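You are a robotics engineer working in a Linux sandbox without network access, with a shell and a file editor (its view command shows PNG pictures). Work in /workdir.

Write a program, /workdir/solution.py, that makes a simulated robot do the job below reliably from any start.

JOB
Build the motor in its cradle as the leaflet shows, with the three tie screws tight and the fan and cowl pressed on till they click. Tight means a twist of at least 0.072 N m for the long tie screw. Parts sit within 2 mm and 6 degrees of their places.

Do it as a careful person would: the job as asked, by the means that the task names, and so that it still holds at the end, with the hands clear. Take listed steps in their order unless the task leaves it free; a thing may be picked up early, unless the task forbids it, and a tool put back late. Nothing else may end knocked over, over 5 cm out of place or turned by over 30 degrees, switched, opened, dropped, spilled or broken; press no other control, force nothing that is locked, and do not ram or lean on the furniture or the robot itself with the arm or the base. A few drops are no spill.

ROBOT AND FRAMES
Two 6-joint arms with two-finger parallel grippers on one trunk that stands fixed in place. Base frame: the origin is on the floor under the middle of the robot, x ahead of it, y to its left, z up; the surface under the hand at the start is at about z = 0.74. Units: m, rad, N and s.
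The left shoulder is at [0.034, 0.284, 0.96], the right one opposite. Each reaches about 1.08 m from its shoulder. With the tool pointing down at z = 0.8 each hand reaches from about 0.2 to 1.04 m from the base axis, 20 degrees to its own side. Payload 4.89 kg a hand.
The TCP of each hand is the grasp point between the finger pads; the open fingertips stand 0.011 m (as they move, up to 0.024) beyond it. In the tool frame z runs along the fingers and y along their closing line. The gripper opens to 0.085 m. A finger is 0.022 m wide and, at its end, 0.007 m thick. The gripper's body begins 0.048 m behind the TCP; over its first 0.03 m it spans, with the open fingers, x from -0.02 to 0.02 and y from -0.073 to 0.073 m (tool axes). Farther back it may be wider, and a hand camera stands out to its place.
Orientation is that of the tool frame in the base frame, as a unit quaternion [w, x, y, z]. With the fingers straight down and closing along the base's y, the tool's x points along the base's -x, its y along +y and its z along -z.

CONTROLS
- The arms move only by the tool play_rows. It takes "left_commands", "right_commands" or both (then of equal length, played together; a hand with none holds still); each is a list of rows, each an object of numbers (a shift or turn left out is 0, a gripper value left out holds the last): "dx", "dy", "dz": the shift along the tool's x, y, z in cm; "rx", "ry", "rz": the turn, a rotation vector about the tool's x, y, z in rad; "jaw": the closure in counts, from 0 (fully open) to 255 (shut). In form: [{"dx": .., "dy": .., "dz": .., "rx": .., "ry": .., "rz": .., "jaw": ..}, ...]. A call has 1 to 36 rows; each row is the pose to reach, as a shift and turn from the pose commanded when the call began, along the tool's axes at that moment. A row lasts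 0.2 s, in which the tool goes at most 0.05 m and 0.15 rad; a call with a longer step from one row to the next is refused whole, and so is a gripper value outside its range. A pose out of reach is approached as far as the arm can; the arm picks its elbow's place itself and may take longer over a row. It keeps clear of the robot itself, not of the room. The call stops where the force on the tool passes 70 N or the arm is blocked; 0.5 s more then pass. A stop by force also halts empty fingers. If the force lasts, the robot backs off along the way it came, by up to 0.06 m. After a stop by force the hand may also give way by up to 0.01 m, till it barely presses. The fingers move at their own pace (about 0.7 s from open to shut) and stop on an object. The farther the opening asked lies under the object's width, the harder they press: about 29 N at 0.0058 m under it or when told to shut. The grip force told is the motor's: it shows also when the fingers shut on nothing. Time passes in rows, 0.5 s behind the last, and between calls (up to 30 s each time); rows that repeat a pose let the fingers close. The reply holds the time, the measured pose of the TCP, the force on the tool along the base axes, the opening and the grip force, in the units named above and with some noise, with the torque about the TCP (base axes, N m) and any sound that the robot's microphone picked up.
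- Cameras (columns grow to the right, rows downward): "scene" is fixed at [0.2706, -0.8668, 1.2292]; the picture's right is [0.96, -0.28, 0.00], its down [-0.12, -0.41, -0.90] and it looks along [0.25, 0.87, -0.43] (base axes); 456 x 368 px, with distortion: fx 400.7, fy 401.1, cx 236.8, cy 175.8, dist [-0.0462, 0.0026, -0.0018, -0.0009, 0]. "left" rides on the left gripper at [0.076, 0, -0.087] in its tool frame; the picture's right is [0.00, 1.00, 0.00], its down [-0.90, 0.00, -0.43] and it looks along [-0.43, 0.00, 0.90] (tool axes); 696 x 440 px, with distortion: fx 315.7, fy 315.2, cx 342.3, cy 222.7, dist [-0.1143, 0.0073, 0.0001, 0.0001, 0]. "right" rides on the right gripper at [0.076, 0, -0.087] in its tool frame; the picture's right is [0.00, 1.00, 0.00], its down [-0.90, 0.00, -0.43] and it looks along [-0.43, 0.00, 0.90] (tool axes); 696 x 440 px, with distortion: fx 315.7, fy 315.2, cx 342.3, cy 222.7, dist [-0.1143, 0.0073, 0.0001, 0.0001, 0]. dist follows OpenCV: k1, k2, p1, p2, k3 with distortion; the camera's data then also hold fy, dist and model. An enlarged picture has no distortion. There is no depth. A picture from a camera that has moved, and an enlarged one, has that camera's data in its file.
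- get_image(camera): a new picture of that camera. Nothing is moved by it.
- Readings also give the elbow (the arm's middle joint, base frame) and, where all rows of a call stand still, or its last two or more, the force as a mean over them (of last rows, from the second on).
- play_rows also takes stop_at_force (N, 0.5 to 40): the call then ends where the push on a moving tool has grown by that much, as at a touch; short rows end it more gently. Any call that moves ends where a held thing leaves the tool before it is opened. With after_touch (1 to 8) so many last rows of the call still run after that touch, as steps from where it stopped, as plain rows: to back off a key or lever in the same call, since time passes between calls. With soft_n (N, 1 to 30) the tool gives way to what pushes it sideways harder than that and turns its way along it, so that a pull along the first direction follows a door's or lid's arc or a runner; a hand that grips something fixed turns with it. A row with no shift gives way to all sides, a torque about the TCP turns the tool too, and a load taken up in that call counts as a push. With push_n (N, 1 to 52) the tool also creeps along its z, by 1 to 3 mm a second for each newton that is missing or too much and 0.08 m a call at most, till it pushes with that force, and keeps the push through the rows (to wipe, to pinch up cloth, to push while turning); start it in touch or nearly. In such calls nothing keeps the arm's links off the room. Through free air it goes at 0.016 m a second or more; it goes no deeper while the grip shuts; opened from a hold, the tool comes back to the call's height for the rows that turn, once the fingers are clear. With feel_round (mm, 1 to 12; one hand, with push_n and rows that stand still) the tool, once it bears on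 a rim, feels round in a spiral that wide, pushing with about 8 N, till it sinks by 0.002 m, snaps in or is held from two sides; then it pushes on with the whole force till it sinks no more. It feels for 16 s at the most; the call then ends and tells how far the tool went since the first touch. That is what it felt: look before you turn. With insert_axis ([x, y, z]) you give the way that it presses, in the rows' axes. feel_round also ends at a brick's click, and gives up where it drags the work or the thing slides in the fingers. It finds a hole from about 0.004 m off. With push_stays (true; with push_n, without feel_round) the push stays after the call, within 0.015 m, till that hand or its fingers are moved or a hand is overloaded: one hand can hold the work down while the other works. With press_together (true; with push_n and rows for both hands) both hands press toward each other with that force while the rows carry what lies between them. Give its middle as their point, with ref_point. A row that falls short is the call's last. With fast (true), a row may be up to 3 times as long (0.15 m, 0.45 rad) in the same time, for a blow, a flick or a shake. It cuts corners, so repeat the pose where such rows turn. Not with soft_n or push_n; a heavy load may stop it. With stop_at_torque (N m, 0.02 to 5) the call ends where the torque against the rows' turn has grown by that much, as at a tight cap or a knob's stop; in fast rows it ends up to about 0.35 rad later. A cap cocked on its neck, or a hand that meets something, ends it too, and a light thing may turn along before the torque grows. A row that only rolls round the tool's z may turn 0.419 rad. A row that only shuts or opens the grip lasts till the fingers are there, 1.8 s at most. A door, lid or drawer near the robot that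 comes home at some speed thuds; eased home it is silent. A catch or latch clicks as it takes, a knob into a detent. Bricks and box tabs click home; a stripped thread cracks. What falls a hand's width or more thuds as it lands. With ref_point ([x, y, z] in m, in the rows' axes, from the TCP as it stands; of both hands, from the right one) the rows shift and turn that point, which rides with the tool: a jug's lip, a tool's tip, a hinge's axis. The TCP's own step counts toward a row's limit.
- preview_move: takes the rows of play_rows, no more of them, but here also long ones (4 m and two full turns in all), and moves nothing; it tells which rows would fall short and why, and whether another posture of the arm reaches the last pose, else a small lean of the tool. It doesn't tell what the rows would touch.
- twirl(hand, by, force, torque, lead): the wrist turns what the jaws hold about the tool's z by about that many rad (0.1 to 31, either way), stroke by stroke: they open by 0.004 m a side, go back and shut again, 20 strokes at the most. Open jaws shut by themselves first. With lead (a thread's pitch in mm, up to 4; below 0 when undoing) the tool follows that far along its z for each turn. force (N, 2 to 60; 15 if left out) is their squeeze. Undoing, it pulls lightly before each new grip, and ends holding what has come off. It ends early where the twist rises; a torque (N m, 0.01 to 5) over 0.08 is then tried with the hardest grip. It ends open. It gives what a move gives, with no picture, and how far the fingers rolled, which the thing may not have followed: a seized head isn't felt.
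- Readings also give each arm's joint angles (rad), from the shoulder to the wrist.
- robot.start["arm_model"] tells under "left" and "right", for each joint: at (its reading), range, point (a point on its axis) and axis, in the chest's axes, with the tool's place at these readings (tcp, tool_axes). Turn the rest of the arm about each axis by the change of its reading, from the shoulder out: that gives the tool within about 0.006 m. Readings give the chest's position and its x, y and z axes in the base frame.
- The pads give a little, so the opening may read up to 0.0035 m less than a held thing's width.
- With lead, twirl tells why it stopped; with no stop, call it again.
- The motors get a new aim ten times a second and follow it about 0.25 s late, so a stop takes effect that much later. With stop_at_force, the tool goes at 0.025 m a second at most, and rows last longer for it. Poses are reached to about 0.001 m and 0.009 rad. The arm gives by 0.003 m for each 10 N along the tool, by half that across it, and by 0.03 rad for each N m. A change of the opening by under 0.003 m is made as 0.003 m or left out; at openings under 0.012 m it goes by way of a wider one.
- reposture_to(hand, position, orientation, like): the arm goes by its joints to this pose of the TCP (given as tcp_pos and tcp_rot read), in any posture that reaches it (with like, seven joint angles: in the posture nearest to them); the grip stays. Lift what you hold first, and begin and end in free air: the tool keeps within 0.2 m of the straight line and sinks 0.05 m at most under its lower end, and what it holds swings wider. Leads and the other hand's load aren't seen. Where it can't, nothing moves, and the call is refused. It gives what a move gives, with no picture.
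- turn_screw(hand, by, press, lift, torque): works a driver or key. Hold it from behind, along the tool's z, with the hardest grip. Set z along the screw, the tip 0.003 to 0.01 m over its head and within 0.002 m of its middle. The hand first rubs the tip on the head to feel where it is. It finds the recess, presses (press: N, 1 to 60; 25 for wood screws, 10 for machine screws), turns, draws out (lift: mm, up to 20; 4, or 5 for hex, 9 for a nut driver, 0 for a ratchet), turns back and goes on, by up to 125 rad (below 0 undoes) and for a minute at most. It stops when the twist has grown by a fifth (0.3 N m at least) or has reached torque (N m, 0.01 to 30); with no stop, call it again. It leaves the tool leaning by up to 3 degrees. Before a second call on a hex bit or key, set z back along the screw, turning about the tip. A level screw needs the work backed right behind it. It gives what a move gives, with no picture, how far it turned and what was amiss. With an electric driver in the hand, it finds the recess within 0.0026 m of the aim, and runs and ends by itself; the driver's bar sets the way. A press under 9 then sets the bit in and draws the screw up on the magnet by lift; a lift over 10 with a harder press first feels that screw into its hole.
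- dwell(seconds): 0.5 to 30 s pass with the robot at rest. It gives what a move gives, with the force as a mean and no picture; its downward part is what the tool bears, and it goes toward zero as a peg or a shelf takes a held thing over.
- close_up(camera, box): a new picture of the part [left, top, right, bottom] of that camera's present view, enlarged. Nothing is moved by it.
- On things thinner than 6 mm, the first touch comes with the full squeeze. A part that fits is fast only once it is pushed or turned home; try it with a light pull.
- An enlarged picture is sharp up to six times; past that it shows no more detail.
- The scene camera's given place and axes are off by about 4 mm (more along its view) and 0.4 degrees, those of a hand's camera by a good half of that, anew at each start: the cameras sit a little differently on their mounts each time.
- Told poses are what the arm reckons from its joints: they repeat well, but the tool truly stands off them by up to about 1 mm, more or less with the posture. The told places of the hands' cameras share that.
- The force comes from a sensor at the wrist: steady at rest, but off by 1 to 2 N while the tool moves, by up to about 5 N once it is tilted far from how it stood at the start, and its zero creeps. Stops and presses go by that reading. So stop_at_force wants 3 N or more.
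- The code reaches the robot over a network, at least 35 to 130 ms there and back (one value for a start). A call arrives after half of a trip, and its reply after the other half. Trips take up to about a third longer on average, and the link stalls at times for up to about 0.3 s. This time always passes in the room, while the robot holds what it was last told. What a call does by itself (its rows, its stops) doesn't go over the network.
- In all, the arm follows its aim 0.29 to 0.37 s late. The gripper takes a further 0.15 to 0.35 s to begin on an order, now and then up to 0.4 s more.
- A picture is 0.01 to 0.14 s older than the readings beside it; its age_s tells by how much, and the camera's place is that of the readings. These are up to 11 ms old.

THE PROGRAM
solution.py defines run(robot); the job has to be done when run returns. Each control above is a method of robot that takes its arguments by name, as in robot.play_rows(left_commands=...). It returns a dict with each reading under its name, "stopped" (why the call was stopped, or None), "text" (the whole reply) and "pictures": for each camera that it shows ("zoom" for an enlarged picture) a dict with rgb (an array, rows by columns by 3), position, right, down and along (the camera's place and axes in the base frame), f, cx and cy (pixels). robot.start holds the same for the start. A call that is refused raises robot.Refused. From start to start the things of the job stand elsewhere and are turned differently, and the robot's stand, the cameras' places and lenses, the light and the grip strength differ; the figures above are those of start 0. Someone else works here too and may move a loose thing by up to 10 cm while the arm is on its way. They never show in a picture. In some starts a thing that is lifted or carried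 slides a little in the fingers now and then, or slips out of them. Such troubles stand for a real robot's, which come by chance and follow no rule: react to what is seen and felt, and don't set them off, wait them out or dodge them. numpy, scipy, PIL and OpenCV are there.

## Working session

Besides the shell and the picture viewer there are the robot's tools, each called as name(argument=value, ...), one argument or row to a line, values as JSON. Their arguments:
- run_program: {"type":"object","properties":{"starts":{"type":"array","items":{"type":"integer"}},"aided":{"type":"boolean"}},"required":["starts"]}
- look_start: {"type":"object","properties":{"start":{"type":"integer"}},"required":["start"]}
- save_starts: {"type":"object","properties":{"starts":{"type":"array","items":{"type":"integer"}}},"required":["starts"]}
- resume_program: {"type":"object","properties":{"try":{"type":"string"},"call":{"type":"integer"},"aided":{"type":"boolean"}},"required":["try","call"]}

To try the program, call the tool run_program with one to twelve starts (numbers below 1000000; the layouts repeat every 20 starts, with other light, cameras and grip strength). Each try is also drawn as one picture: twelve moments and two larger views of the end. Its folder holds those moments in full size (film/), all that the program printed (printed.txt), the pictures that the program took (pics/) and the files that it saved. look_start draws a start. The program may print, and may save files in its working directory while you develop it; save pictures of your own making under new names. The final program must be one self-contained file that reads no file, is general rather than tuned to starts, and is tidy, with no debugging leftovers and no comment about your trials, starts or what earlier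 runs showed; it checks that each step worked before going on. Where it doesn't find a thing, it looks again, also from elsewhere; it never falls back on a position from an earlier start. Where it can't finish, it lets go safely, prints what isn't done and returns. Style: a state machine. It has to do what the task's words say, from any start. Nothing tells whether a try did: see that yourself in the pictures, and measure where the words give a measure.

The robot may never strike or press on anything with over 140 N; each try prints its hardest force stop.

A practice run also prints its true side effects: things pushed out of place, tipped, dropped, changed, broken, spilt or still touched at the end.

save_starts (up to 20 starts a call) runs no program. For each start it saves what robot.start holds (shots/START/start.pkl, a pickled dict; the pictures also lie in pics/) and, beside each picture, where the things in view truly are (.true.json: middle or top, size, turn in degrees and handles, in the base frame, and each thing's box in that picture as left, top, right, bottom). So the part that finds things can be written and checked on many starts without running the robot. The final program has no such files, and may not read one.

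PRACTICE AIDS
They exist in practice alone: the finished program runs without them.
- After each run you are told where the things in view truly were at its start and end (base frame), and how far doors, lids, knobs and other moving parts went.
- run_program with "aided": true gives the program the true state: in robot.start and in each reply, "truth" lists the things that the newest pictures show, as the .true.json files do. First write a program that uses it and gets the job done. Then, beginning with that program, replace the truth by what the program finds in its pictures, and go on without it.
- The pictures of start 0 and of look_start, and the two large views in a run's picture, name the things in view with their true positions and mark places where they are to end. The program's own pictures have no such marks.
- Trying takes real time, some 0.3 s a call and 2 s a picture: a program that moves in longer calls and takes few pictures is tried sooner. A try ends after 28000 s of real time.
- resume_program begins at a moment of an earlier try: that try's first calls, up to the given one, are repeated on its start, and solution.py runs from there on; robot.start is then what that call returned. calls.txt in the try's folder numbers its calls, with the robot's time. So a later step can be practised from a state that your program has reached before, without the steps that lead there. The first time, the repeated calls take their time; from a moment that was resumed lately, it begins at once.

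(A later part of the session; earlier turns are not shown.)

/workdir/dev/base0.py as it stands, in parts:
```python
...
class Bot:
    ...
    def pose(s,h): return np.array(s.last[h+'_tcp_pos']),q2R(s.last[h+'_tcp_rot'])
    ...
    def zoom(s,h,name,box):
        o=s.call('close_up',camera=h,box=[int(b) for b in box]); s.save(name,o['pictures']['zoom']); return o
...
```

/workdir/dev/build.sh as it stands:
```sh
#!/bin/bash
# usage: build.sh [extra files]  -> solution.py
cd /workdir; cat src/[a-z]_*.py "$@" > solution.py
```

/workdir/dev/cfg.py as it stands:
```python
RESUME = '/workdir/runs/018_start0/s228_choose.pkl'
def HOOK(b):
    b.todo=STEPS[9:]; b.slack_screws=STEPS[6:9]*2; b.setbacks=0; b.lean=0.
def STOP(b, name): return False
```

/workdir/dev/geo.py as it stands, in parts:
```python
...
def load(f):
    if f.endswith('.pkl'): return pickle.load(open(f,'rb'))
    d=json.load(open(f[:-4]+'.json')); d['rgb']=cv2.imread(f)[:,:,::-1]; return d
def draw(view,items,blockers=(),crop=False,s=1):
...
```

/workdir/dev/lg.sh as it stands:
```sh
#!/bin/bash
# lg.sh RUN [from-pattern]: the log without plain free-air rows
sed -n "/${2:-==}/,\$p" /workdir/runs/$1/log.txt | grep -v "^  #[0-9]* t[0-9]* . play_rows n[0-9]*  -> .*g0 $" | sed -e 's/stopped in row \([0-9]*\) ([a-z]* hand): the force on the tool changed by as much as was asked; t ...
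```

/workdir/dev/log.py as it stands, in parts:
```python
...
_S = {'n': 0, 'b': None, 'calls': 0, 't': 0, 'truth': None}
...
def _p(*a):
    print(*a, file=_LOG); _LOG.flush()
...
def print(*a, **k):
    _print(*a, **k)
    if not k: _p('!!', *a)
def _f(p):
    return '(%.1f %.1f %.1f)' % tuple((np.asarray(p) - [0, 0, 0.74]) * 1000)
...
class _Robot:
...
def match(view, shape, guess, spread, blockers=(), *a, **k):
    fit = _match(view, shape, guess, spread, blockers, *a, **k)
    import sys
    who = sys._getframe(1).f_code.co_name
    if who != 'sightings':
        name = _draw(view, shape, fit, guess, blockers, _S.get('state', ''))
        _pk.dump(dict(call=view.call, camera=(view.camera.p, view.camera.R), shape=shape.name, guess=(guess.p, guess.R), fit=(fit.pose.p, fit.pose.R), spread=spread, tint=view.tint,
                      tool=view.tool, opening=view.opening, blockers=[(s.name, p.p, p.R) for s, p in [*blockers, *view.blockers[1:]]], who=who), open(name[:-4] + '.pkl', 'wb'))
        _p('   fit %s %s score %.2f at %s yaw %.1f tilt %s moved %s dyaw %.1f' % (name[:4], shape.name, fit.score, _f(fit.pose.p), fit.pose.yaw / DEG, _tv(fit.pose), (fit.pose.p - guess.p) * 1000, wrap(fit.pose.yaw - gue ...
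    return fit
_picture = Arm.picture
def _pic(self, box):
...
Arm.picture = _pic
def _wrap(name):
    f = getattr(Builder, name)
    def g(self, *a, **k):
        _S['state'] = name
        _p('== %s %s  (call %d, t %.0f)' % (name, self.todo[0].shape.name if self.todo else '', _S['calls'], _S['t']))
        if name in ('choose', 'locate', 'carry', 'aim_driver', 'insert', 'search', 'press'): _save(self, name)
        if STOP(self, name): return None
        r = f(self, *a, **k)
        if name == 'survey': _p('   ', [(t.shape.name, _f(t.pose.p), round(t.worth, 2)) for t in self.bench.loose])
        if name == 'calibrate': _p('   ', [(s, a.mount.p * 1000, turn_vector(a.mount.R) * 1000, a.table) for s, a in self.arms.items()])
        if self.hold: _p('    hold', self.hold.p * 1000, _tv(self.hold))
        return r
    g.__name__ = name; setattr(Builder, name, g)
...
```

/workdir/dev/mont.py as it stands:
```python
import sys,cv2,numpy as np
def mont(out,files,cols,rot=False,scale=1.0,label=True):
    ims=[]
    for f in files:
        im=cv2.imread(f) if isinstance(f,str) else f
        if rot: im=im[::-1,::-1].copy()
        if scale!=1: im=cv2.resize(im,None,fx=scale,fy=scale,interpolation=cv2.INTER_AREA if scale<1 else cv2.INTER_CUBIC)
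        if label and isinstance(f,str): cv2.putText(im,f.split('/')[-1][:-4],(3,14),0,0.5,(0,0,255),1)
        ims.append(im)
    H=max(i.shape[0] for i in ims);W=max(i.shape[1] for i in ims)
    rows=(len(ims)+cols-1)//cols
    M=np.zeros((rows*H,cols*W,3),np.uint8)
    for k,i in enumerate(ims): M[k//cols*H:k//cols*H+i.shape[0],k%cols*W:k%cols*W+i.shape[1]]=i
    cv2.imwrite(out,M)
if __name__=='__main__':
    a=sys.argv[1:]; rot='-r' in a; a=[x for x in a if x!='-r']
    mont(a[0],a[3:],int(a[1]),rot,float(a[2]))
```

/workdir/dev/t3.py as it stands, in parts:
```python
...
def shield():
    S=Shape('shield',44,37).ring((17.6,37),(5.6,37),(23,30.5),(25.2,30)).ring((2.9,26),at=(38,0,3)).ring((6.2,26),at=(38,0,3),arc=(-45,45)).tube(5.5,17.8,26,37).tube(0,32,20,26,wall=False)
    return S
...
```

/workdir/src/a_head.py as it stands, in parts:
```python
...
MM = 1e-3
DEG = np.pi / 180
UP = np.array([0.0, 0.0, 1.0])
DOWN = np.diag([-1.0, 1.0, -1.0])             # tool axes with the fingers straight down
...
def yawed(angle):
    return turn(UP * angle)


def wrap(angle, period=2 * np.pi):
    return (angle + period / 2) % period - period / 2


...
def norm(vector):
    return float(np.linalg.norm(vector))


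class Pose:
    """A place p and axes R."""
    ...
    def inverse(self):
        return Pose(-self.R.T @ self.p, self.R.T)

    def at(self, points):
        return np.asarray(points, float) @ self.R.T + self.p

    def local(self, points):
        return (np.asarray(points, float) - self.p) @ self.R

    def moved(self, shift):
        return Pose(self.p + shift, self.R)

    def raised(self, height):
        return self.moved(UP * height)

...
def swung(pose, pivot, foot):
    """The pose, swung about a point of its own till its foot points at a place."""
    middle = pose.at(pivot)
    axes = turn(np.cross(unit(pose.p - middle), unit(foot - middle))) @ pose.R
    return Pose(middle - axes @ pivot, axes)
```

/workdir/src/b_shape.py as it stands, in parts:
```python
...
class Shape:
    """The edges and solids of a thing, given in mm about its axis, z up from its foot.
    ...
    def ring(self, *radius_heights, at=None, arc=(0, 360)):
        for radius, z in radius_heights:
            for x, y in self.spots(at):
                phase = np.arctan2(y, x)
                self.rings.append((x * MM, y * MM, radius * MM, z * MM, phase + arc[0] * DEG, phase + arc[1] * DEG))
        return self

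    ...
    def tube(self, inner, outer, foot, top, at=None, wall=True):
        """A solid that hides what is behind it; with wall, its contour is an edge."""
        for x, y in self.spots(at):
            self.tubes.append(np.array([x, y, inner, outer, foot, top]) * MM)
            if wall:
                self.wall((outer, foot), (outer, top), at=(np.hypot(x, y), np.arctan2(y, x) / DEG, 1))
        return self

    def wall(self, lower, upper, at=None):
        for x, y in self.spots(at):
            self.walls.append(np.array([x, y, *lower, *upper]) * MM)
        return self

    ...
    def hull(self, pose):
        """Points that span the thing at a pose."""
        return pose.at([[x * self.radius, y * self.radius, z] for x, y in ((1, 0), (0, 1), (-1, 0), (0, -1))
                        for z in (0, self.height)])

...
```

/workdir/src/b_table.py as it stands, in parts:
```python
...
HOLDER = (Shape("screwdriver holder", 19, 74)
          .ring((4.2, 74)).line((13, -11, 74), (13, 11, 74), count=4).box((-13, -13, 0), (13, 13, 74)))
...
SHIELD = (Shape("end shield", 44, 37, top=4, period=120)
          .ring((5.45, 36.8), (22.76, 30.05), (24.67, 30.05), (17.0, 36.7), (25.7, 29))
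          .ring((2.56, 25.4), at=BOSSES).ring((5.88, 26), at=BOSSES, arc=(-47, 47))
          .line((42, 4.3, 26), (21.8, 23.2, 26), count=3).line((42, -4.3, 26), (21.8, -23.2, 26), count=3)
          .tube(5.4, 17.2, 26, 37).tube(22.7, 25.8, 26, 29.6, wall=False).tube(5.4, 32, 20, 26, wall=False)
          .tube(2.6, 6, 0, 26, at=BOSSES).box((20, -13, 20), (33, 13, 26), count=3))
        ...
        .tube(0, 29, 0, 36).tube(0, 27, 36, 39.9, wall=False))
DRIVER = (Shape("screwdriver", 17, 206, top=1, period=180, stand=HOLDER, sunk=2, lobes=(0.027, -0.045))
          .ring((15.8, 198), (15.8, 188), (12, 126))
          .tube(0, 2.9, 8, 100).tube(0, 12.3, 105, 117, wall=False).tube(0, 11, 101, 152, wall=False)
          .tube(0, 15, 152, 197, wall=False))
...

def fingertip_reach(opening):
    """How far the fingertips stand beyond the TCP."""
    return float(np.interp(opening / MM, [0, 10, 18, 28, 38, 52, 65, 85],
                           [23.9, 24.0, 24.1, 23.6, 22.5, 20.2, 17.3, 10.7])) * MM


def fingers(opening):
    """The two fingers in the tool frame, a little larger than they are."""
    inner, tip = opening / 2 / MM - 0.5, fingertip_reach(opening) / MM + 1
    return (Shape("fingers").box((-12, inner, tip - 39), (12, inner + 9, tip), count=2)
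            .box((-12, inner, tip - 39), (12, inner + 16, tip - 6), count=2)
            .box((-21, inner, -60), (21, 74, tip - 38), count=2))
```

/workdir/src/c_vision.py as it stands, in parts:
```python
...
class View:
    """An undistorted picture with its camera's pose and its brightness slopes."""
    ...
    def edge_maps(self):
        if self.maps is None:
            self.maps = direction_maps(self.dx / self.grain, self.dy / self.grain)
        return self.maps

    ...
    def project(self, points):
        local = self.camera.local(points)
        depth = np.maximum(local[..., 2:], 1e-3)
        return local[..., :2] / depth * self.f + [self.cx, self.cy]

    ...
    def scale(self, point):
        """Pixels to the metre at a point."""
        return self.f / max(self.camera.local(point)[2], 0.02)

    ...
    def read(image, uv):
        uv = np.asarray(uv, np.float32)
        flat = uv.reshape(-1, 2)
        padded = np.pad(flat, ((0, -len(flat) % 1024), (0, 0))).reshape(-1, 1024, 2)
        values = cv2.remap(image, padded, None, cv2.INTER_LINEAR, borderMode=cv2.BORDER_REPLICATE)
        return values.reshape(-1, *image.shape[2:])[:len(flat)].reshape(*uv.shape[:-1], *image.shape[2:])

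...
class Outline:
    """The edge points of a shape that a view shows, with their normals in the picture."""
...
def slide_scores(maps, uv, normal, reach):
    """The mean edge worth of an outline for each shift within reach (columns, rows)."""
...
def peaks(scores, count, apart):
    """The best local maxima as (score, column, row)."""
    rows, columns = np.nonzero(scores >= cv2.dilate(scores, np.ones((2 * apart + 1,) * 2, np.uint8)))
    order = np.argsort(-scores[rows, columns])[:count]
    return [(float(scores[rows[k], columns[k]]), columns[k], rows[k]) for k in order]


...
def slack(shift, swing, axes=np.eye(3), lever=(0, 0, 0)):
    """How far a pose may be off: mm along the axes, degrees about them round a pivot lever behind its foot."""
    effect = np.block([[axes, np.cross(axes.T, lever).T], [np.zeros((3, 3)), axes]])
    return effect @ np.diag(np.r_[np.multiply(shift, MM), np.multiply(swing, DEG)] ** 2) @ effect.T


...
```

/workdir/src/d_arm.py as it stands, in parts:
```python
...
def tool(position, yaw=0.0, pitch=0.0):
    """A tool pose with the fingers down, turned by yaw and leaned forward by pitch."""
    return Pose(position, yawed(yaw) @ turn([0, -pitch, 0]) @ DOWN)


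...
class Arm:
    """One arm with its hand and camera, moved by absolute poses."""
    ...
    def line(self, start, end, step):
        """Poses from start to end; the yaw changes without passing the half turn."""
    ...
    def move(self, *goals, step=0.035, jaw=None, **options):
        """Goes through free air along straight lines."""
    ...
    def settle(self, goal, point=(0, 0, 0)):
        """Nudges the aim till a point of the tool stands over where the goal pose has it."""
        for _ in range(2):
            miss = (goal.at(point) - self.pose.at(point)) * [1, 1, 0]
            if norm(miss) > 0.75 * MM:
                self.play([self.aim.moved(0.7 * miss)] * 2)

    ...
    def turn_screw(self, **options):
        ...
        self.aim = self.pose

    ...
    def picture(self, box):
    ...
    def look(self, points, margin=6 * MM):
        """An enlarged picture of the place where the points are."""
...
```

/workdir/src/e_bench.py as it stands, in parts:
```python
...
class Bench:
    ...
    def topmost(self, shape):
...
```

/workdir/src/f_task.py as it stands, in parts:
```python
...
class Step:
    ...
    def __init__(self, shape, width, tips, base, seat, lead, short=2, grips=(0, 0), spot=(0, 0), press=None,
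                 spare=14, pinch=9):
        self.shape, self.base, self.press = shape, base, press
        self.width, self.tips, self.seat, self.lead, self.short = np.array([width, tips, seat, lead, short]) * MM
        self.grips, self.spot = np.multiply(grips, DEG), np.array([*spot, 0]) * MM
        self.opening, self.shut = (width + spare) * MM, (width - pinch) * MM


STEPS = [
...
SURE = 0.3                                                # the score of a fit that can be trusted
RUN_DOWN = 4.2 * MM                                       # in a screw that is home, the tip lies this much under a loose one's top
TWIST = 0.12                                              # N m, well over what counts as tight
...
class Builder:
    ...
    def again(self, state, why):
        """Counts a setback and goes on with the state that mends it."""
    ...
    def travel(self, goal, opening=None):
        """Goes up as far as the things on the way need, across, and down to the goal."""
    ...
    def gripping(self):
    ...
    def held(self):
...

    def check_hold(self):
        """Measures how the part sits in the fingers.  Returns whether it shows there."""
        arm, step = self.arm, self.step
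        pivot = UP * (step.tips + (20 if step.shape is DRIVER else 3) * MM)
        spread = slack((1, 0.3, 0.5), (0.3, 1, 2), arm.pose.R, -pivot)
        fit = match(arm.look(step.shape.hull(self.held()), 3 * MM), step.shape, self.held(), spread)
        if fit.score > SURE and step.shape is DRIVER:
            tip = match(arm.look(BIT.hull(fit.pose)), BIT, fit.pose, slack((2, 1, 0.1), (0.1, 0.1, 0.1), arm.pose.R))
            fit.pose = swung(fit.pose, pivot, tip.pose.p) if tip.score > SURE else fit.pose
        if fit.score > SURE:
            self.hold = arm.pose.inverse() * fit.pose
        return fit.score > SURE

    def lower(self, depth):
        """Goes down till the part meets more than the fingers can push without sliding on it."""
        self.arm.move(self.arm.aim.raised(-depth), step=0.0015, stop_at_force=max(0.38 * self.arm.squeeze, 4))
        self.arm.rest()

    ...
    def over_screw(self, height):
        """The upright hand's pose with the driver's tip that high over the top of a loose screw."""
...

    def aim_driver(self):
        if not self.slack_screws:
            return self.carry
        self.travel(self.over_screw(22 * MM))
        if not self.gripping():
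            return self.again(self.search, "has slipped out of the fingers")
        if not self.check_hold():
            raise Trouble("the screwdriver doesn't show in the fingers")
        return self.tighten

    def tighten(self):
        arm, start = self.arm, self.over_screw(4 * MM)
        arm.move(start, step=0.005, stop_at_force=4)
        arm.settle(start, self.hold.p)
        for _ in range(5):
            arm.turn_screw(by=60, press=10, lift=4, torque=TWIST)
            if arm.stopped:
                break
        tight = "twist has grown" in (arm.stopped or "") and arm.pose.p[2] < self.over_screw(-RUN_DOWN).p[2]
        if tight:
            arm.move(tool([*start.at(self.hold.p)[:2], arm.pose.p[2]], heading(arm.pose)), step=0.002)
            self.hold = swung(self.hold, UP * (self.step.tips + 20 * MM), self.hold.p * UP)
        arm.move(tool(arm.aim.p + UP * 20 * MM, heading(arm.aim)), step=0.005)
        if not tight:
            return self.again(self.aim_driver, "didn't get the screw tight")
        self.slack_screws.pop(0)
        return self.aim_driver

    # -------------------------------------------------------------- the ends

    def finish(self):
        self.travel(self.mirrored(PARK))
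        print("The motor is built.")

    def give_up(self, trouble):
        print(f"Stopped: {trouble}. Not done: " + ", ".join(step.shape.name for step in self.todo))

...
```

```bash
cd /workdir; dev/lg.sh 024_start0 "#237" 330 | sed "s/{'by.*}//" | grep -E "turn_screw|fit|  #" | head -50;  python3 dev/mont.py v/a.png 4 0.5 $(ls runs/024_start0/m*aim*.jpg | tail -8)
```

```text
  #237 t422 r n10  -> (517.2 -298.9 270.3) h5.0 lean(0.0 0.0) F[-0.3, -0.3, -1.3] w29.9 g29 
  #238 t425 r n14  -> (495.3 25.5 326.8) h0.1 lean(0.2 0.2) F[-0.6, -0.3, -0.9] w29.9 g28 
   fit m003 screwdriver score 0.54 at (494.4 26.3 144.1) yaw 0.3 tilt (0.7 -0.1) moved [-0.94 -0.03  0.17] dyaw 0.5 check_hold
   fit m004 screwdriver's tip score 0.47 at (494.8 26.4 144.2) yaw 0.3 tilt (0.7 -0.1) moved [0.34 0.12 0.  ] dyaw -0.0 check_hold
  #241 t427 r n5 sf4 -> (496.0 24.3 308.4) h0.1 lean(0.2 0.2) F[-0.1, -0.1, -0.8] w29.9 g29 
  #242 t428 r n2  -> (495.1 24.6 308.0) h0.1 lean(0.2 0.1) F[-0.2, -0.1, -0.6] w29.9 g29 
  #243 t484 r turn_screw n0  -> (492.6 24.7 305.3) h-101.3 lean(0.1 -0.7) F[-0.5, -0.2, -1.0] w29.6 g29 turned: 11.624
  #244 t534 r turn_screw n0  -> (492.2 25.0 303.5) h-94.9 lean(0.1 -1.0) F[-0.2, -0.1, -1.1] w29.6 g29 turned: 16.546
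  #245 t586 r turn_screw n0  -> (494.0 25.0 296.6) h-78.2 lean(-0.1 -1.2) F[-0.4, -0.4, 0.4] w29.6 g29 turned: 16.598 | stopped: the twist has grown
  #246 t588 r n2  -> (494.2 25.4 296.6) h-78.2 lean(-0.2 -1.2) F[-1.4, -3.0, 0.8] w29.6 g28 
  #247 t590 r n6  -> (494.3 26.5 316.5) h-78.2 lean(0.2 -0.3) F[-0.3, 0.0, -1.0] w29.6 g29 
  #248 t593 r n13  -> (436.3 57.2 326.4) h-0.3 lean(0.2 0.2) F[-0.7, -0.7, -0.7] w29.6 g30 
   fit m005 screwdriver score 0.45 at (435.5 58.2 143.9) yaw 3.3 tilt (0.7 -0.3) moved [-1.56  0.31  0.18] dyaw 3.4 check_hold
   fit m006 screwdriver's tip score 0.43 at (440.9 58.0 143.9) yaw 3.3 tilt (0.7 -0.3) moved [ 5.42 -0.27  0.02] dyaw 0.0 check_hold
  #251 t595 r n5 sf4 -> (432.9 57.1 308.6) h0.1 lean(0.1 0.1) F[-0.4, -0.3, -0.9] w29.6 g29 
  #252 t626 r turn_screw n0  -> (428.5 56.6 227.0) h94.3 lean(-0.4 0.8) F[-1.8, 0.0, -0.9] w29.6 g29 turned: 0.0 | stopped: no touch within 4 cm
  #253 t628 r n6  -> (428.1 57.2 246.8) h94.3 lean(-0.2 0.1) F[-2.9, 0.3, -1.9] w29.6 g29 
  #254 t632 r n17  -> (433.3 58.4 326.8) h-0.1 lean(0.5 -0.2) F[-0.4, -0.3, -1.4] w29.6 g29 
   fit m007 screwdriver score 0.38 at (440.9 59.2 144.6) yaw 5.8 tilt (-1.7 -0.0) moved [2.24 1.47 0.24] dyaw 2.3 check_hold
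   fit m008 screwdriver's tip score 0.48 at (441.2 58.4 144.6) yaw 5.8 tilt (-1.7 -0.0) moved [ 0.38 -0.76  0.01] dyaw 0.0 check_hold
  #257 t634 r n5 sf4 -> (430.8 58.3 308.8) h-0.1 lean(0.5 -0.2) F[-0.7, 0.1, -1.0] w29.6 g29 
  #258 t635 r n2  -> (428.8 57.6 308.2) h-0.1 lean(0.5 -0.2) F[-0.5, 0.2, -1.4] w29.6 g29 
  #259 t650 r turn_screw n0  -> (428.8 57.3 230.7) h-0.1 lean(0.1 -0.1) F[-2.1, 0.0, -0.6] w29.6 g28 turned: 0.0 | stopped: no touch within 4 cm
  #260 t652 r n6  -> (428.5 58.3 250.2) h-0.1 lean(0.3 -0.2) F[-0.5, -0.4, -1.0] w29.6 g29 
  #261 t654 r n6  -> (431.6 56.5 326.2) h-0.1 lean(0.0 0.0) F[-0.7, -0.3, -1.3] w29.6 g30 
   fit m009 screwdriver score 0.44 at (438.5 57.1 144.1) yaw 6.3 tilt (-1.7 -0.1) moved [ 0.46 -0.18  0.13] dyaw 0.5 check_hold
   fit m010 screwdriver's tip score 0.44 at (435.7 57.0 144.1) yaw 6.3 tilt (-1.7 -0.1) moved [-2.83 -0.08 -0.  ] dyaw -0.0 check_hold
  #264 t656 r n5 sf4 -> (433.1 57.3 307.7) h-0.1 lean(0.0 0.0) F[-0.3, -0.2, -0.9] w29.6 g29 
  #265 t712 r turn_screw n0  -> (417.3 64.8 199.5) h-102.0 lean(-0.4 -2.7) F[-0.3, -0.4, -1.0] w29.6 g29 turned: 6.301
  #266 t740 r turn_screw n0  -> (416.9 67.4 199.0) h-93.8 lean(0.6 -2.7) F[-0.2, -0.1, -1.0] w29.6 g29 turned: 8.482 | stopped: it turns freely and follows no thread
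  #267 t742 r n6  -> (416.2 67.6 218.9) h-93.8 lean(0.0 0.0) F[-0.2, -0.6, -1.1] w29.6 g29 
  #268 t746 r n18  -> (433.0 56.3 326.2) h-0.3 lean(0.0 0.3) F[-0.6, -0.6, -1.1] w29.6 g29 
   fit m011 screwdriver score 0.30 at (432.2 58.4 144.1) yaw 6.7 tilt (-0.5 -0.6) moved [-4.91  0.56  0.12] dyaw 0.6 check_hold
   fit m012 screwdriver's tip score 0.48 at (436.0 57.2 144.1) yaw 6.7 tilt (-0.5 -0.6) moved [ 3.8  -1.19 -0.  ] dyaw 0.0 check_hold
  #271 t749 r n5 sf4 -> (434.1 56.9 308.6) h0.2 lean(-0.0 0.3) F[-0.4, -0.3, -0.8] w29.6 g29 
  #272 t812 r turn_screw n0  -> (424.5 58.4 218.0) h33.0 lean(0.8 1.3) F[-0.5, -0.7, -1.0] w29.6 g29 turned: 0.0 | stopped: the bit has found no recess
  #273 t813 r n6  -> (423.5 58.3 238.7) h33.0 lean(0.4 -0.0) F[-0.2, -0.2, -1.2] w29.6 g29 
  #274 t816 r n10  -> (434.8 58.8 326.1) h0.2 lean(-0.2 -0.1) F[-0.6, -0.2, -0.8] w29.6 g29 
   fit m013 screwdriver score 0.30 at (442.5 59.6 143.7) yaw 8.7 tilt (-2.4 -0.1) moved [ 5.46  1.29 -0.39] dyaw 1.4 check_hold
```

View /workdir/v/a.png

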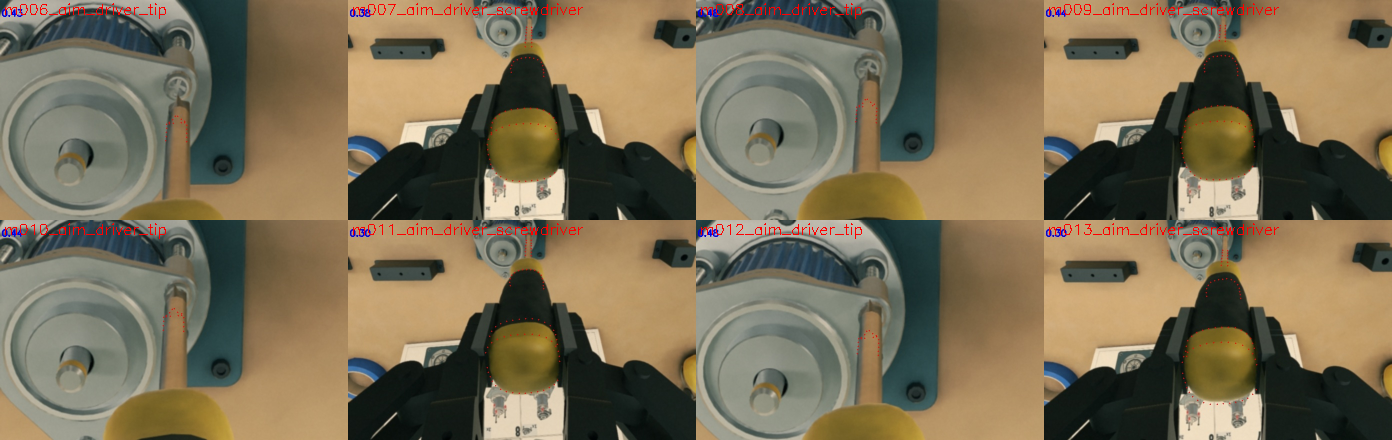

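```bash
cd /workdir; cat >> dev/geo.py <<'E'

_PICS={}
def case(mfile):
    """the view and data of a logged fit"""
    m=load(mfile); run=os.path.dirname(mfile)
    if 'pic' in m:
        pic=dict(m['pic']); pic['rgb']=cv2.imdecode(pic['rgb'],1)
    else:
        if run not in _PICS: _PICS[run]=[(f,json.load(open(f[:-4]+'.json'))) for f in sorted(glob.glob(run+'/pics/*zoom.png'))]
        ov=cv2.imread(glob.glob(mfile[:-4]+'.jpg')[0]).astype(float)
        c=[f for f,d in _PICS[run] if norm(np.array(d['position'])-m['camera'][0])<0.007]
        pic=load(min(c,key=lambda f:np.mean(abs(cv2.imread(f)-ov)) if cv2.imread(f).shape==ov.shape else 1e9))
    v=View(pic,None,m['tint']); v.camera=Pose(*m['camera']); m['tool']=Pose(*m['tool']); v.blockers=[(fingers(m['opening']),m['tool'])]
    S={s.name:s for s in globals().values() if isinstance(s,Shape)}
    m['shape']=S.get(m['shape']); m['guess']=Pose(*m['guess']); m['fit']=Pose(*m['fit']); m['blockers']=[(S[n],Pose(p,R)) for n,p,R in m['blockers']]
    return v,m
E
python3 - <<'E'
s=open('/workdir/dev/log.py').read()
s=s.replace("who=who), open","who=who, pic=view.pic), open")
s=s.replace("def _wrap(name):","""_vinit = View.__init__
def _vi(self, picture, *a):
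    _vinit(self, picture, *a); self.pic = dict(picture); self.pic['rgb'] = cv2.imencode('.jpg', np.ascontiguousarray(picture['rgb']), [1, 97])[1]
View.__init__ = _vi
def _wrap(name):""")
open('/workdir/dev/log.py','w').write(s)
E
cat > dev/t8.py <<'E'
from geo import *
R='/workdir/runs/'
truth={'021_start0/m005':(4.5,.8),'021_start0/m007':(8.6,1),'021_start0/m009':(12.2,1),'023_start0/m003':(2.83,1.06),'023_start0/m005':(7.23,.97),'023_start0/m007':(7.74,1.32),'023_start0/m011':(7.85,.77),'023_start0/m015':(9.53,.5),'024_start0/m005':(3.9,.5),'024_start0/m003':None,'024_start0/m007':None,'024_start0/m009':None,'024_start0/m011':None,'024_start0/m013':None}
D=(Shape("screwdriver", 17, 206, top=1, period=180, stand=HOLDER, sunk=2, lobes=(0.027, -0.045))
          .ring((15.8, 198), (15.8, 188), (12, 126),(12.3,106))
          .tube(0, 2.9, 8, 100).tube(0, 11.5, 107, 117, wall=False).tube(0, 11, 107, 152, wall=False)
          .tube(0, 15, 152, 197, wall=False))
ims=[];V=[];P=[]
for k,t in truth.items():
    v,m=case(glob.glob(R+k+'*.pkl')[0]); tl=m['tool']; piv=UP*.18
    g0=tl*Pose([0,0,.183],DOWN@yawed(0.05))
    var=[swung(g0,piv,g0.p+tl.R[:,0]*d*MM) for d in range(-12,19,3)]
    f=match(v,D,g0,slack((1,.3,.5),(.3,2,3),tl.R,-piv),variants=var)
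    h=tl.inverse()*f.pose; print(k,round(f.score,2),h.p*1000,h.at(piv)*1000,round(wrap(f.pose.yaw)/DEG,1),t)
    ims.append(draw(v,[(D,f.pose)],s=2)[0:760,520:880])
cv2.imwrite('/workdir/v/a.png',np.hstack([ims[i] for i in (2,3,8,13)]))
E
cd dev; python3 t8.py
```

```text
021_start0/m005 0.5 [  5.92   1.05 182.24] [-0.05  0.21  2.34] 3.4 (4.5, 0.8)
021_start0/m007 0.43 [  8.34   1.41 182.11] [-0.16  0.4   2.32] 2.4 (8.6, 1)
021_start0/m009 0.4 [ 11.75   1.64 182.04] [-0.03  0.3   2.43] 2.0 (12.2, 1)
023_start0/m003 0.49 [  2.75   0.59 182.65] [0.32 0.53 2.67] 0.9 (2.83, 1.06)
023_start0/m005 0.53 [  6.36   0.16 182.55] [1.82 0.42 2.61] 6.0 (7.23, 0.97)
023_start0/m007 0.54 [  6.96   0.92 182.51] [1.77 0.62 2.59] 6.3 (7.74, 1.32)
023_start0/m011 0.53 [  7.01   0.43 182.46] [1.83 0.33 2.53] 5.9 (7.85, 0.77)
023_start0/m015 0.53 [  8.57   0.18 182.6 ] [1.49 0.38 2.74] 5.3 (9.53, 0.5)
024_start0/m005 0.5 [  1.35   0.3  182.27] [-1.4   0.25  2.29] 5.3 (3.9, 0.5)
024_start0/m003 0.53 [  1.26   0.1  182.64] [-1.32  0.5   2.66] 0.8 None
024_start0/m007 0.47 [  1.94   1.16 182.17] [-1.36  0.74  2.2 ] 5.3 None
024_start0/m009 0.47 [  1.95   0.72 182.25] [-1.08  0.32  2.28] 5.3 None
024_start0/m011 0.42 [  4.25  -0.27 183.41] [0.09 0.38 3.45] 6.9 None
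024_start0/m013 0.45 [  3.71   0.51 183.05] [1.66 0.92 3.06] 5.7 None
```

View /workdir/v/a.png

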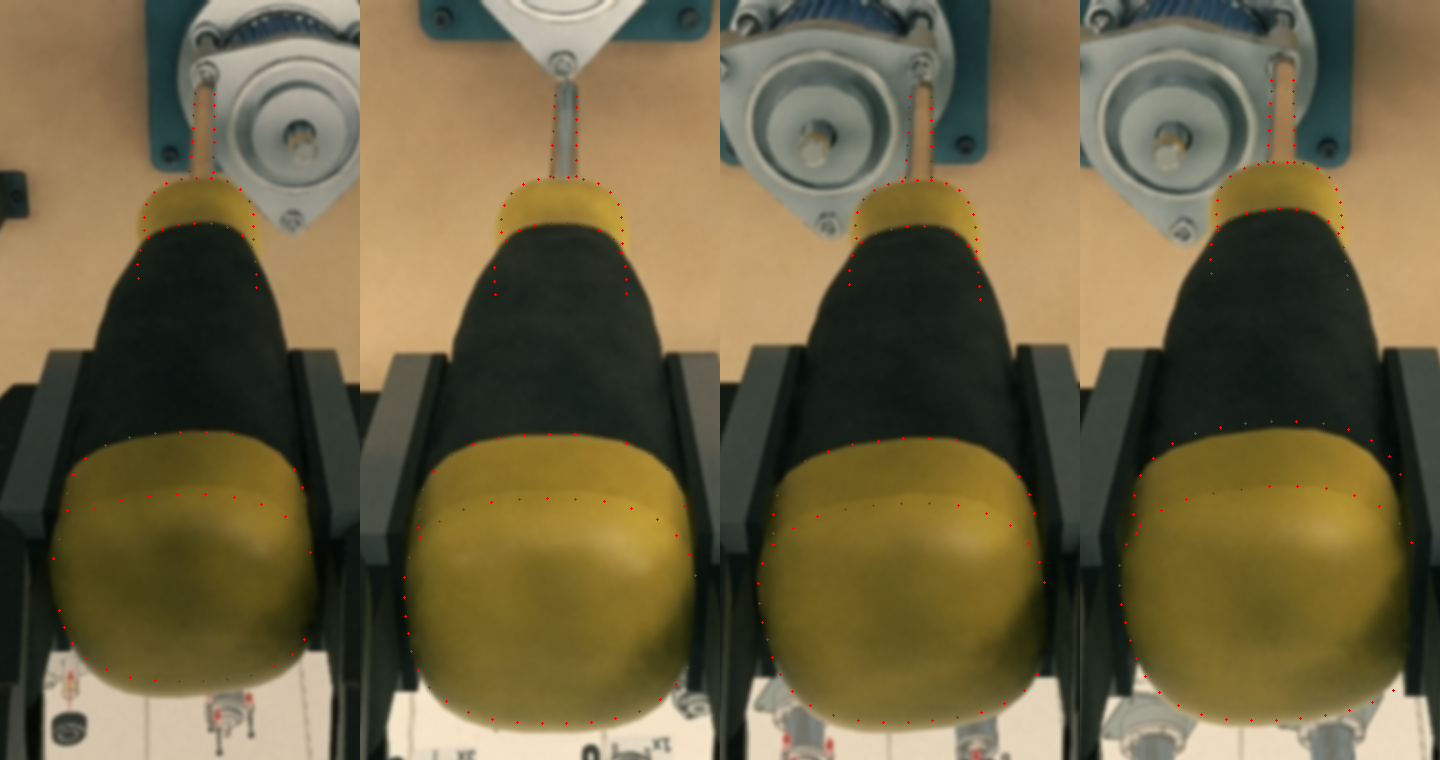

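```bash
cd /workdir; cat > dev/t9.py <<'E'
from geo import *
R='/workdir/runs/'
B=(Shape("b", 6, 20).line((0, 2.7, 2.6), (0.6, 0.6, 0.3), (2.9, 0, 2.6), count=4).wall((2.85, 3), (2.85, 12)).tube(0, 2.9, 12, 100, wall=False))
ims=[]
for f in sorted(glob.glob(R+'023_start0/*tip.pkl'))[:4]+sorted(glob.glob(R+'024_start0/*tip.pkl')):
    v,m=case(f); tl=m['tool']; g=m['guess']
    o=Outline(v,B,g,spacing=2); 
    px=int(9*MM*v.scale(g.p)); sc=cv2.GaussianBlur(slide_scores(v.edge_maps(),o.uv,o.normal,(px//3,px)),(0,0),1.)
    pk=peaks(sc,3,3)
    fit=match(v,B,g,slack((2,1,.1),(.1,.1,.1),tl.R),reach=8*MM)
    print(f[-32:-20],len(o.uv),round(fit.score,2),(tl.inverse()*fit.pose).p*1000,[(round(s,2),round((px-r)/v.scale(g.p)*1000,1)) for s,c,r in pk])
    u,w=(v.project(fit.pose.p)*3).astype(int); im=draw(v,[(B,fit.pose)],s=3); ims.append(im[max(w-200,0):max(w-200,0)+400,u-130:u+130])
while len(ims)%5: ims.append(ims[0]*0)
cv2.imwrite('/workdir/v/a.png',np.vstack([np.hstack(ims[i:i+5]) for i in range(0,len(ims),5)]))
E
cd dev; python3 t9.py
```

```text
3_start0/m00 60 0.41 [  2.77   1.08 182.99] [(0.39, np.float64(2.1)), (0.34, np.float64(0.1)), (0.32, np.float64(1.0))]
3_start0/m00 60 0.33 [ 12.02   0.78 182.97] [(0.34, np.float64(0.9)), (0.32, np.float64(7.3)), (0.32, np.float64(2.7))]
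3_start0/m00 60 0.43 [  7.74   1.23 182.82] [(0.43, np.float64(2.6)), (0.37, np.float64(1.6)), (0.31, np.float64(-2.3))]
3_start0/m01 60 0.44 [  7.86   0.97 182.66] [(0.46, np.float64(2.8)), (0.36, np.float64(0.9)), (0.35, np.float64(1.6))]
4_start0/m00 62 0.39 [  1.21   0.33 182.65] [(0.44, np.float64(-0.3)), (0.34, np.float64(-1.8)), (0.32, np.float64(-5.6))]
4_start0/m00 60 0.34 [  1.71   0.65 182.49] [(0.37, np.float64(0.1)), (0.34, np.float64(-1.8)), (0.32, np.float64(6.7))]
4_start0/m00 60 0.47 [  2.12   1.61 182.27] [(0.39, np.float64(8.1)), (0.33, np.float64(6.0)), (0.31, np.float64(7.0))]
4_start0/m01 59 0.33 [  0.4    0.84 182.14] [(0.34, np.float64(7.2)), (0.29, np.float64(8.1)), (0.28, np.float64(7.0))]
4_start0/m01 59 0.33 [  3.62  -0.05 182.09] [(0.37, np.float64(4.8)), (0.34, np.float64(2.8)), (0.31, np.float64(3.8))]
```

View /workdir/v/a.png

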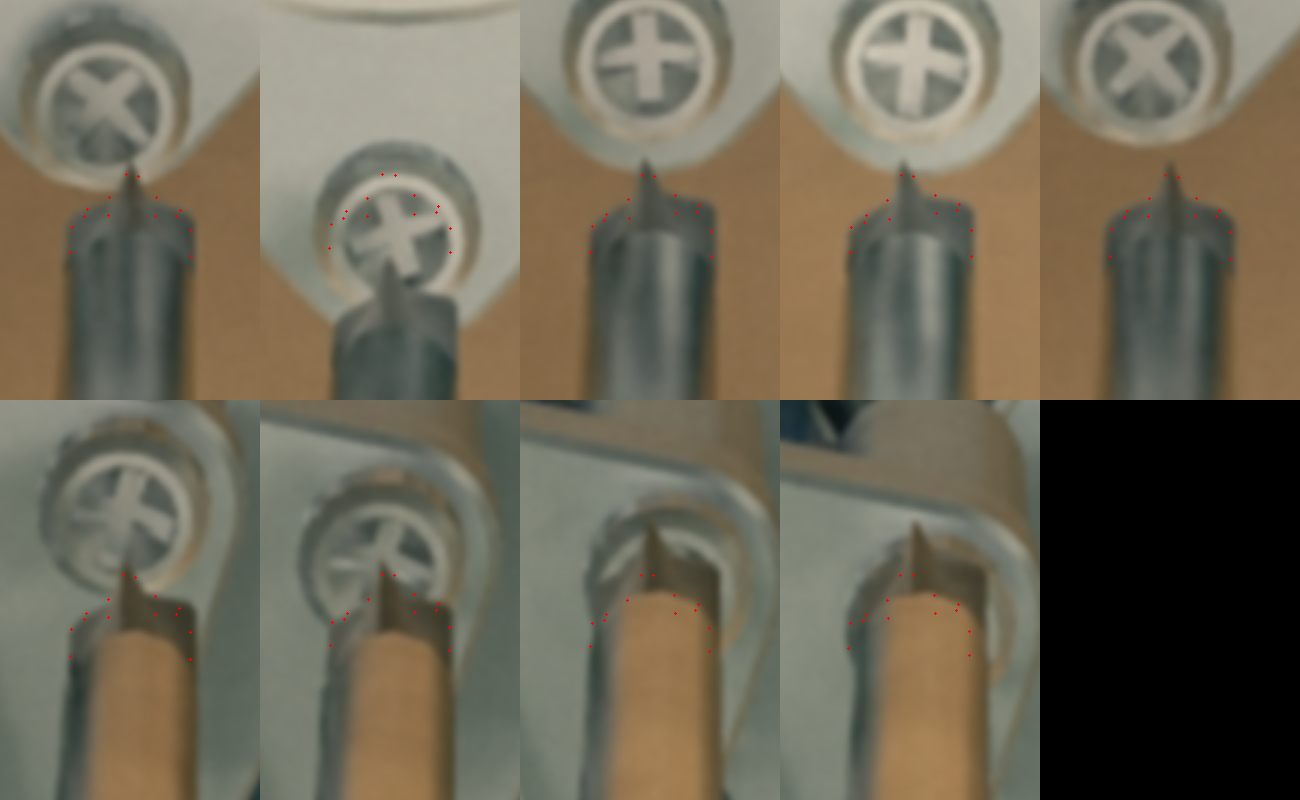

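```bash
cd /workdir; cat >> src/c_vision.py <<'E'


def dark_tip(view, pose, axes):
    """The place near a driver's foot where its dark tip stands out most from a light ground, and by how much."""
    def dots(xs, ys):
        return [[x * MM, side * y * MM, 0] for x in xs for y in ys for side in (-1, 1)]

    inside = dots([-1.2, -0.7], [0.4, 1.2, 2]) + dots([0.4, 1.2], [0.1])
    outside = dots([0.7, 1.3], [1.3, 1.8, 2.4]) + dots([-1.2, -0.5], [3.6])
    places = pose.p + np.mgrid[-6:6:0.15, -2.5:2.5:0.15, 0:1].reshape(3, -1).T * MM @ axes.T
    light = np.log(view.image.mean(2) + 8)
    dark, ground = (view.read(light, view.project(places[:, None] + dots @ axes.T)) for dots in (inside, outside))
    contrast = ground.mean(1) - dark.mean(1) - 0.5 * ground.std(1)
    return places[contrast.argmax()], float(contrast.max())
E
cat > dev/t9.py <<'E'
from geo import *
R='/workdir/runs/'
ims=[]
for f in sorted(glob.glob(R+'023_start0/*tip.pkl'))[:4]+sorted(glob.glob(R+'024_start0/*tip.pkl')):
    v,m=case(f); tl=m['tool']; g=m['fit'].moved(tl.R[:,0]*(3 if '024' in f and 'm004' not in f else 0)*MM)
    p,c=dark_tip(v,g,tl.R)
    print(f[-32:-20],round(c,2),tl.local(p)*1000)
    u,w=(v.project(p)*3).astype(int); im=draw(v,[],s=3); cv2.circle(im,(u,w),2,(0,0,255),-1); ims.append(im[max(w-120,0):max(w-120,0)+240,u-100:u+100])
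while len(ims)%5: ims.append(ims[0]*0)
cv2.imwrite('/workdir/v/a.png',np.vstack([np.hstack(ims[i:i+5]) for i in range(0,len(ims),5)]))
E
cd dev; python3 t9.py
```

```text
3_start0/m00 0.27 [  2.98   0.96 182.99]
3_start0/m00 0.3 [  6.93   1.17 182.97]
3_start0/m00 0.25 [  7.75   1.07 182.82]
3_start0/m01 0.28 [  7.86   0.71 182.66]
4_start0/m00 0.28 [  1.1    0.42 182.65]
4_start0/m00 0.42 [  1.83   0.56 182.48]
4_start0/m00 0.34 [  2.07   1.42 182.27]
4_start0/m01 0.3 [  2.34   1.01 182.14]
4_start0/m01 0.35 [  5.84   0.37 182.08]
```

View /workdir/v/a.png

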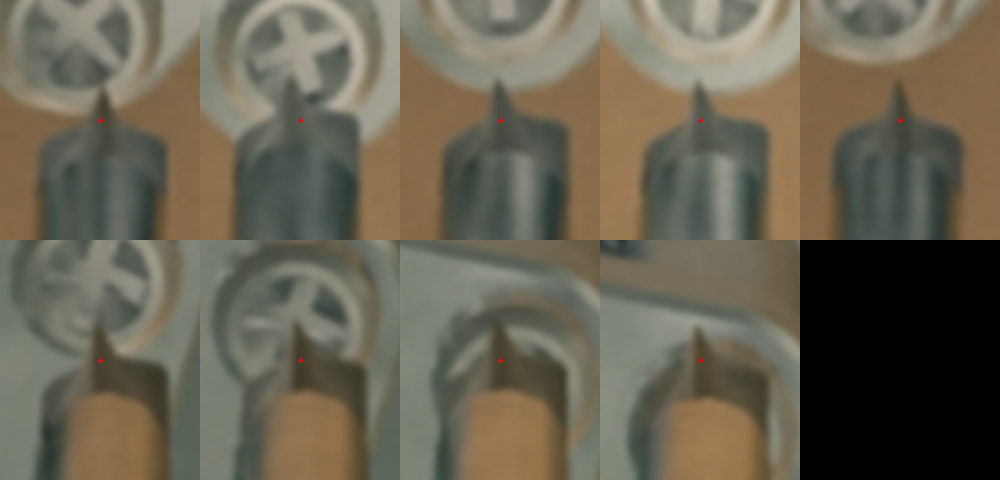

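```bash
cd /workdir; python3 - <<'E'
s=open('src/b_table.py').read()
a=s.index('DRIVER = '); b=s.index('\n\n\ndef fingertip')
s=s[:a]+'''DRIVER = (Shape("screwdriver", 17, 206, top=1, period=180, stand=HOLDER, sunk=2, lobes=(0.027, -0.045))
          .ring((15.8, 198), (15.8, 188), (12, 126), (12.3, 106))
          .tube(0, 2.9, 8, 100).tube(0, 11.3, 107, 152, wall=False).tube(0, 15, 152, 197, wall=False))'''+s[b:]
open('src/b_table.py','w').write(s)
s=open('src/f_task.py').read()
a=s.index('    def check_hold'); b=s.index('    def lower')
s=s[:a]+'''    def check_hold(self):
        """Measures how the part sits in the fingers.  Returns whether it shows there."""
        arm, step, guess = self.arm, self.step, self.held()
        spread = slack((1.5, 0.3, 0.5), (0.3, 2, 3), arm.pose.R, -step.pivot)
        swings = (-4, -2, 0, 2, 4) if step.tips > 50 * MM else (0,)
        variants = [swung(guess, step.pivot, guess.p + arm.pose.R[:, 0] * step.tips * swing * DEG) for swing in swings]
        fit = match(arm.look(step.shape.hull(guess), 3 * MM), step.shape, guess, spread, variants=variants)
        if fit.score > SURE:
            self.hold = arm.pose.inverse() * fit.pose
        return fit.score > SURE

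'''+s[b:]
s=s.replace('''        self.opening, self.shut = (width + spare) * MM, (width - pinch) * MM
''','''        self.opening, self.shut = (width + spare) * MM, (width - pinch) * MM
        self.pivot = UP * (self.tips + min(shape.height - self.tips, 36 * MM) / 2)
''')
a=s.index('    def aim_driver'); b=s.index('    # -------------------------------------------------------------- the ends')
s=s[:a]+'''    def aim_driver(self):
        """Measures the driver's tip against the light top of the end shield."""
        arm = self.arm
        self.travel(tool(self.bench.topmost(SHIELD).pose.p + np.array([-9, 11, 70]) * MM - DOWN @ self.hold.p))
        if not self.gripping():
            return self.again(self.search, "has slipped out of the fingers")
        self.check_hold()
        tip, contrast = dark_tip(arm.look(self.held().p, 12 * MM), self.held(), arm.pose.R)
        if contrast < 0.15:
            return self.again(self.carry, "doesn't show its tip")
        self.hold = swung(self.hold, self.step.pivot, arm.pose.local(tip))
        return self.tighten if self.slack_screws and norm(self.hold.p[:2]) < 9 * MM else self.carry

    def tighten(self):
        arm, start = self.arm, self.over_screw(5 * MM)
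        arm.move(start.raised(arm.aim.p[2] - start.p[2]), start, step=0.015)
        arm.settle(start, self.hold.p)
        touched = not arm.move(arm.aim.raised(-16 * MM), step=0.001, stop_at_force=4)
        arm.move(arm.aim.raised(6 * MM))
        for _ in range(5 * touched):
            arm.turn_screw(by=60, press=10, lift=4, torque=TWIST)
            if arm.stopped:
                break
        sunk = self.over_screw(0).p[2] - arm.pose.p[2]
        tight = "twist has grown" in (arm.stopped or "") and RUN_DOWN < sunk < 3 * RUN_DOWN
        arm.move(arm.aim.raised(sunk + 15 * MM), step=0.005)
        if not tight:
            return self.again(self.aim_driver, "didn't get the screw tight")
        self.slack_screws.pop(0)
        return self.aim_driver

'''+s[b:]
open('src/f_task.py','w').write(s)
s=open('dev/log.py').read()
s=s.replace("_picture = Arm.picture","""_dark = dark_tip
def dark_tip(view, pose, axes):
    p, c = _dark(view, pose, axes); _S['n'] += 1
    im = np.clip(view.image, 0, 255).astype(np.uint8)[:, :, ::-1].copy(); cv2.circle(im, tuple(int(x) for x in view.project(p)), 1, (0, 0, 255), -1)
    cv2.imwrite('m%03d_tip.jpg' % _S['n'], im); _p('   tip m%03d contrast %.2f at %s moved %s' % (_S['n'], c, _f(p), (p - pose.p) * 1000)); return p, c
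_picture = Arm.picture""")
open('dev/log.py','w').write(s)
E
dev/build.sh dev/log.py dev/cfg.py
```

```text
(no output)
```

resume_program(
  try="018_start0",
  call=228,
  aided=true,
)

```text
start 0: the program ran to its end; ended at 1085 s after 111 calls; force stops 0; side effects: mo driver is still touched; picture: runs/025_start0/film.png
truly, at the start (base frame, m): round motor flange middle [0.356, 0.097, 0.752], turned -95.0 degrees; small sealed bearing middle [0.336, 0.321, 0.744], turned -122.0 degrees; small sealed bearing middle [0.413, 0.394, 0.744], turned -104.0 degrees; finned motor stator middle [0.567, 0.148, 0.773], turned -80.0 degrees; motor rotor middle [0.495, 0.315, 0.81], turned -90.0 degrees; motor end shield middle [0.358, -0.033, 0.759], turned -105.0 degrees; rubber shaft seal middle [0.423, -0.266, 0.744], turned -88.0 degrees; long tie screw middle [0.525, -0.127, 0.776], turned -90.0 degrees; long tie screw middle [0.525, -0.165, 0.776], turned -90.0 degrees; long tie screw middle [0.525, -0.203, 0.776], turned -90.0 degrees; cooling fan middle [0.38, -0.164, 0.746], turned -120.0 degrees; fan cowl middle [0.363, -0.362, 0.76], turned -114.0 degrees; cross screwdriver middle [0.518, -0.295, 0.845], turned 102.0 degrees; masking tape middle [0.805, -0.335, 0.752], turned -84.0 degrees; marker pen middle [0.805, -0.505, 0.749], turned -25.0 degrees; leaflet middle [0.784, 0.003, 0.873], turned -85.0 degrees
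truly, at the end (base frame, m): round motor flange middle [0.455, 0.025, 0.783], turned -90.0 degrees; small sealed bearing middle [0.455, 0.025, 0.848], turned -104.0 degrees; finned motor stator middle [0.455, 0.025, 0.814], turned -81.0 degrees; motor rotor middle [0.455, 0.025, 0.82], turned -90.0 degrees; motor end shield middle [0.461, 0.025, 0.846], turned -91.0 degrees; rubber shaft seal middle [0.423, -0.266, 0.744], turned -88.0 degrees; long tie screw middle [0.493, 0.025, 0.823], turned -61.0 degrees; long tie screw middle [0.436, 0.058, 0.824], turned 70.0 degrees; long tie screw middle [0.436, -0.008, 0.828], turned -29.0 degrees; cooling fan middle [0.38, -0.164, 0.746], turned -120.0 degrees; fan cowl middle [0.363, -0.362, 0.76], turned -114.0 degrees; cross screwdriver middle [0.438, 0.062, 0.968], turned 66.0 degrees; leaflet middle [0.784, 0.003, 0.873], turned -85.0 degrees
the screwdriver doesn't show its tip; trying again
the screwdriver didn't get the screw tight; trying again
the screwdriver didn't get the screw tight; trying again
the screwdriver didn't get the screw tight; trying again
the screwdriver didn't get the screw tight; trying again
the screwdriver didn't get the screw tight; trying again
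the screwdriver didn't get the screw tight; trying again
the screwdriver didn't get the screw tight; trying again
Stopped: the screwdriver didn't get the screw tight. Not done: screwdriver, seal, fan, cowl
calls 339 t 1084.8 todo ['screwdriver', 'seal', 'fan', 'cowl']
```

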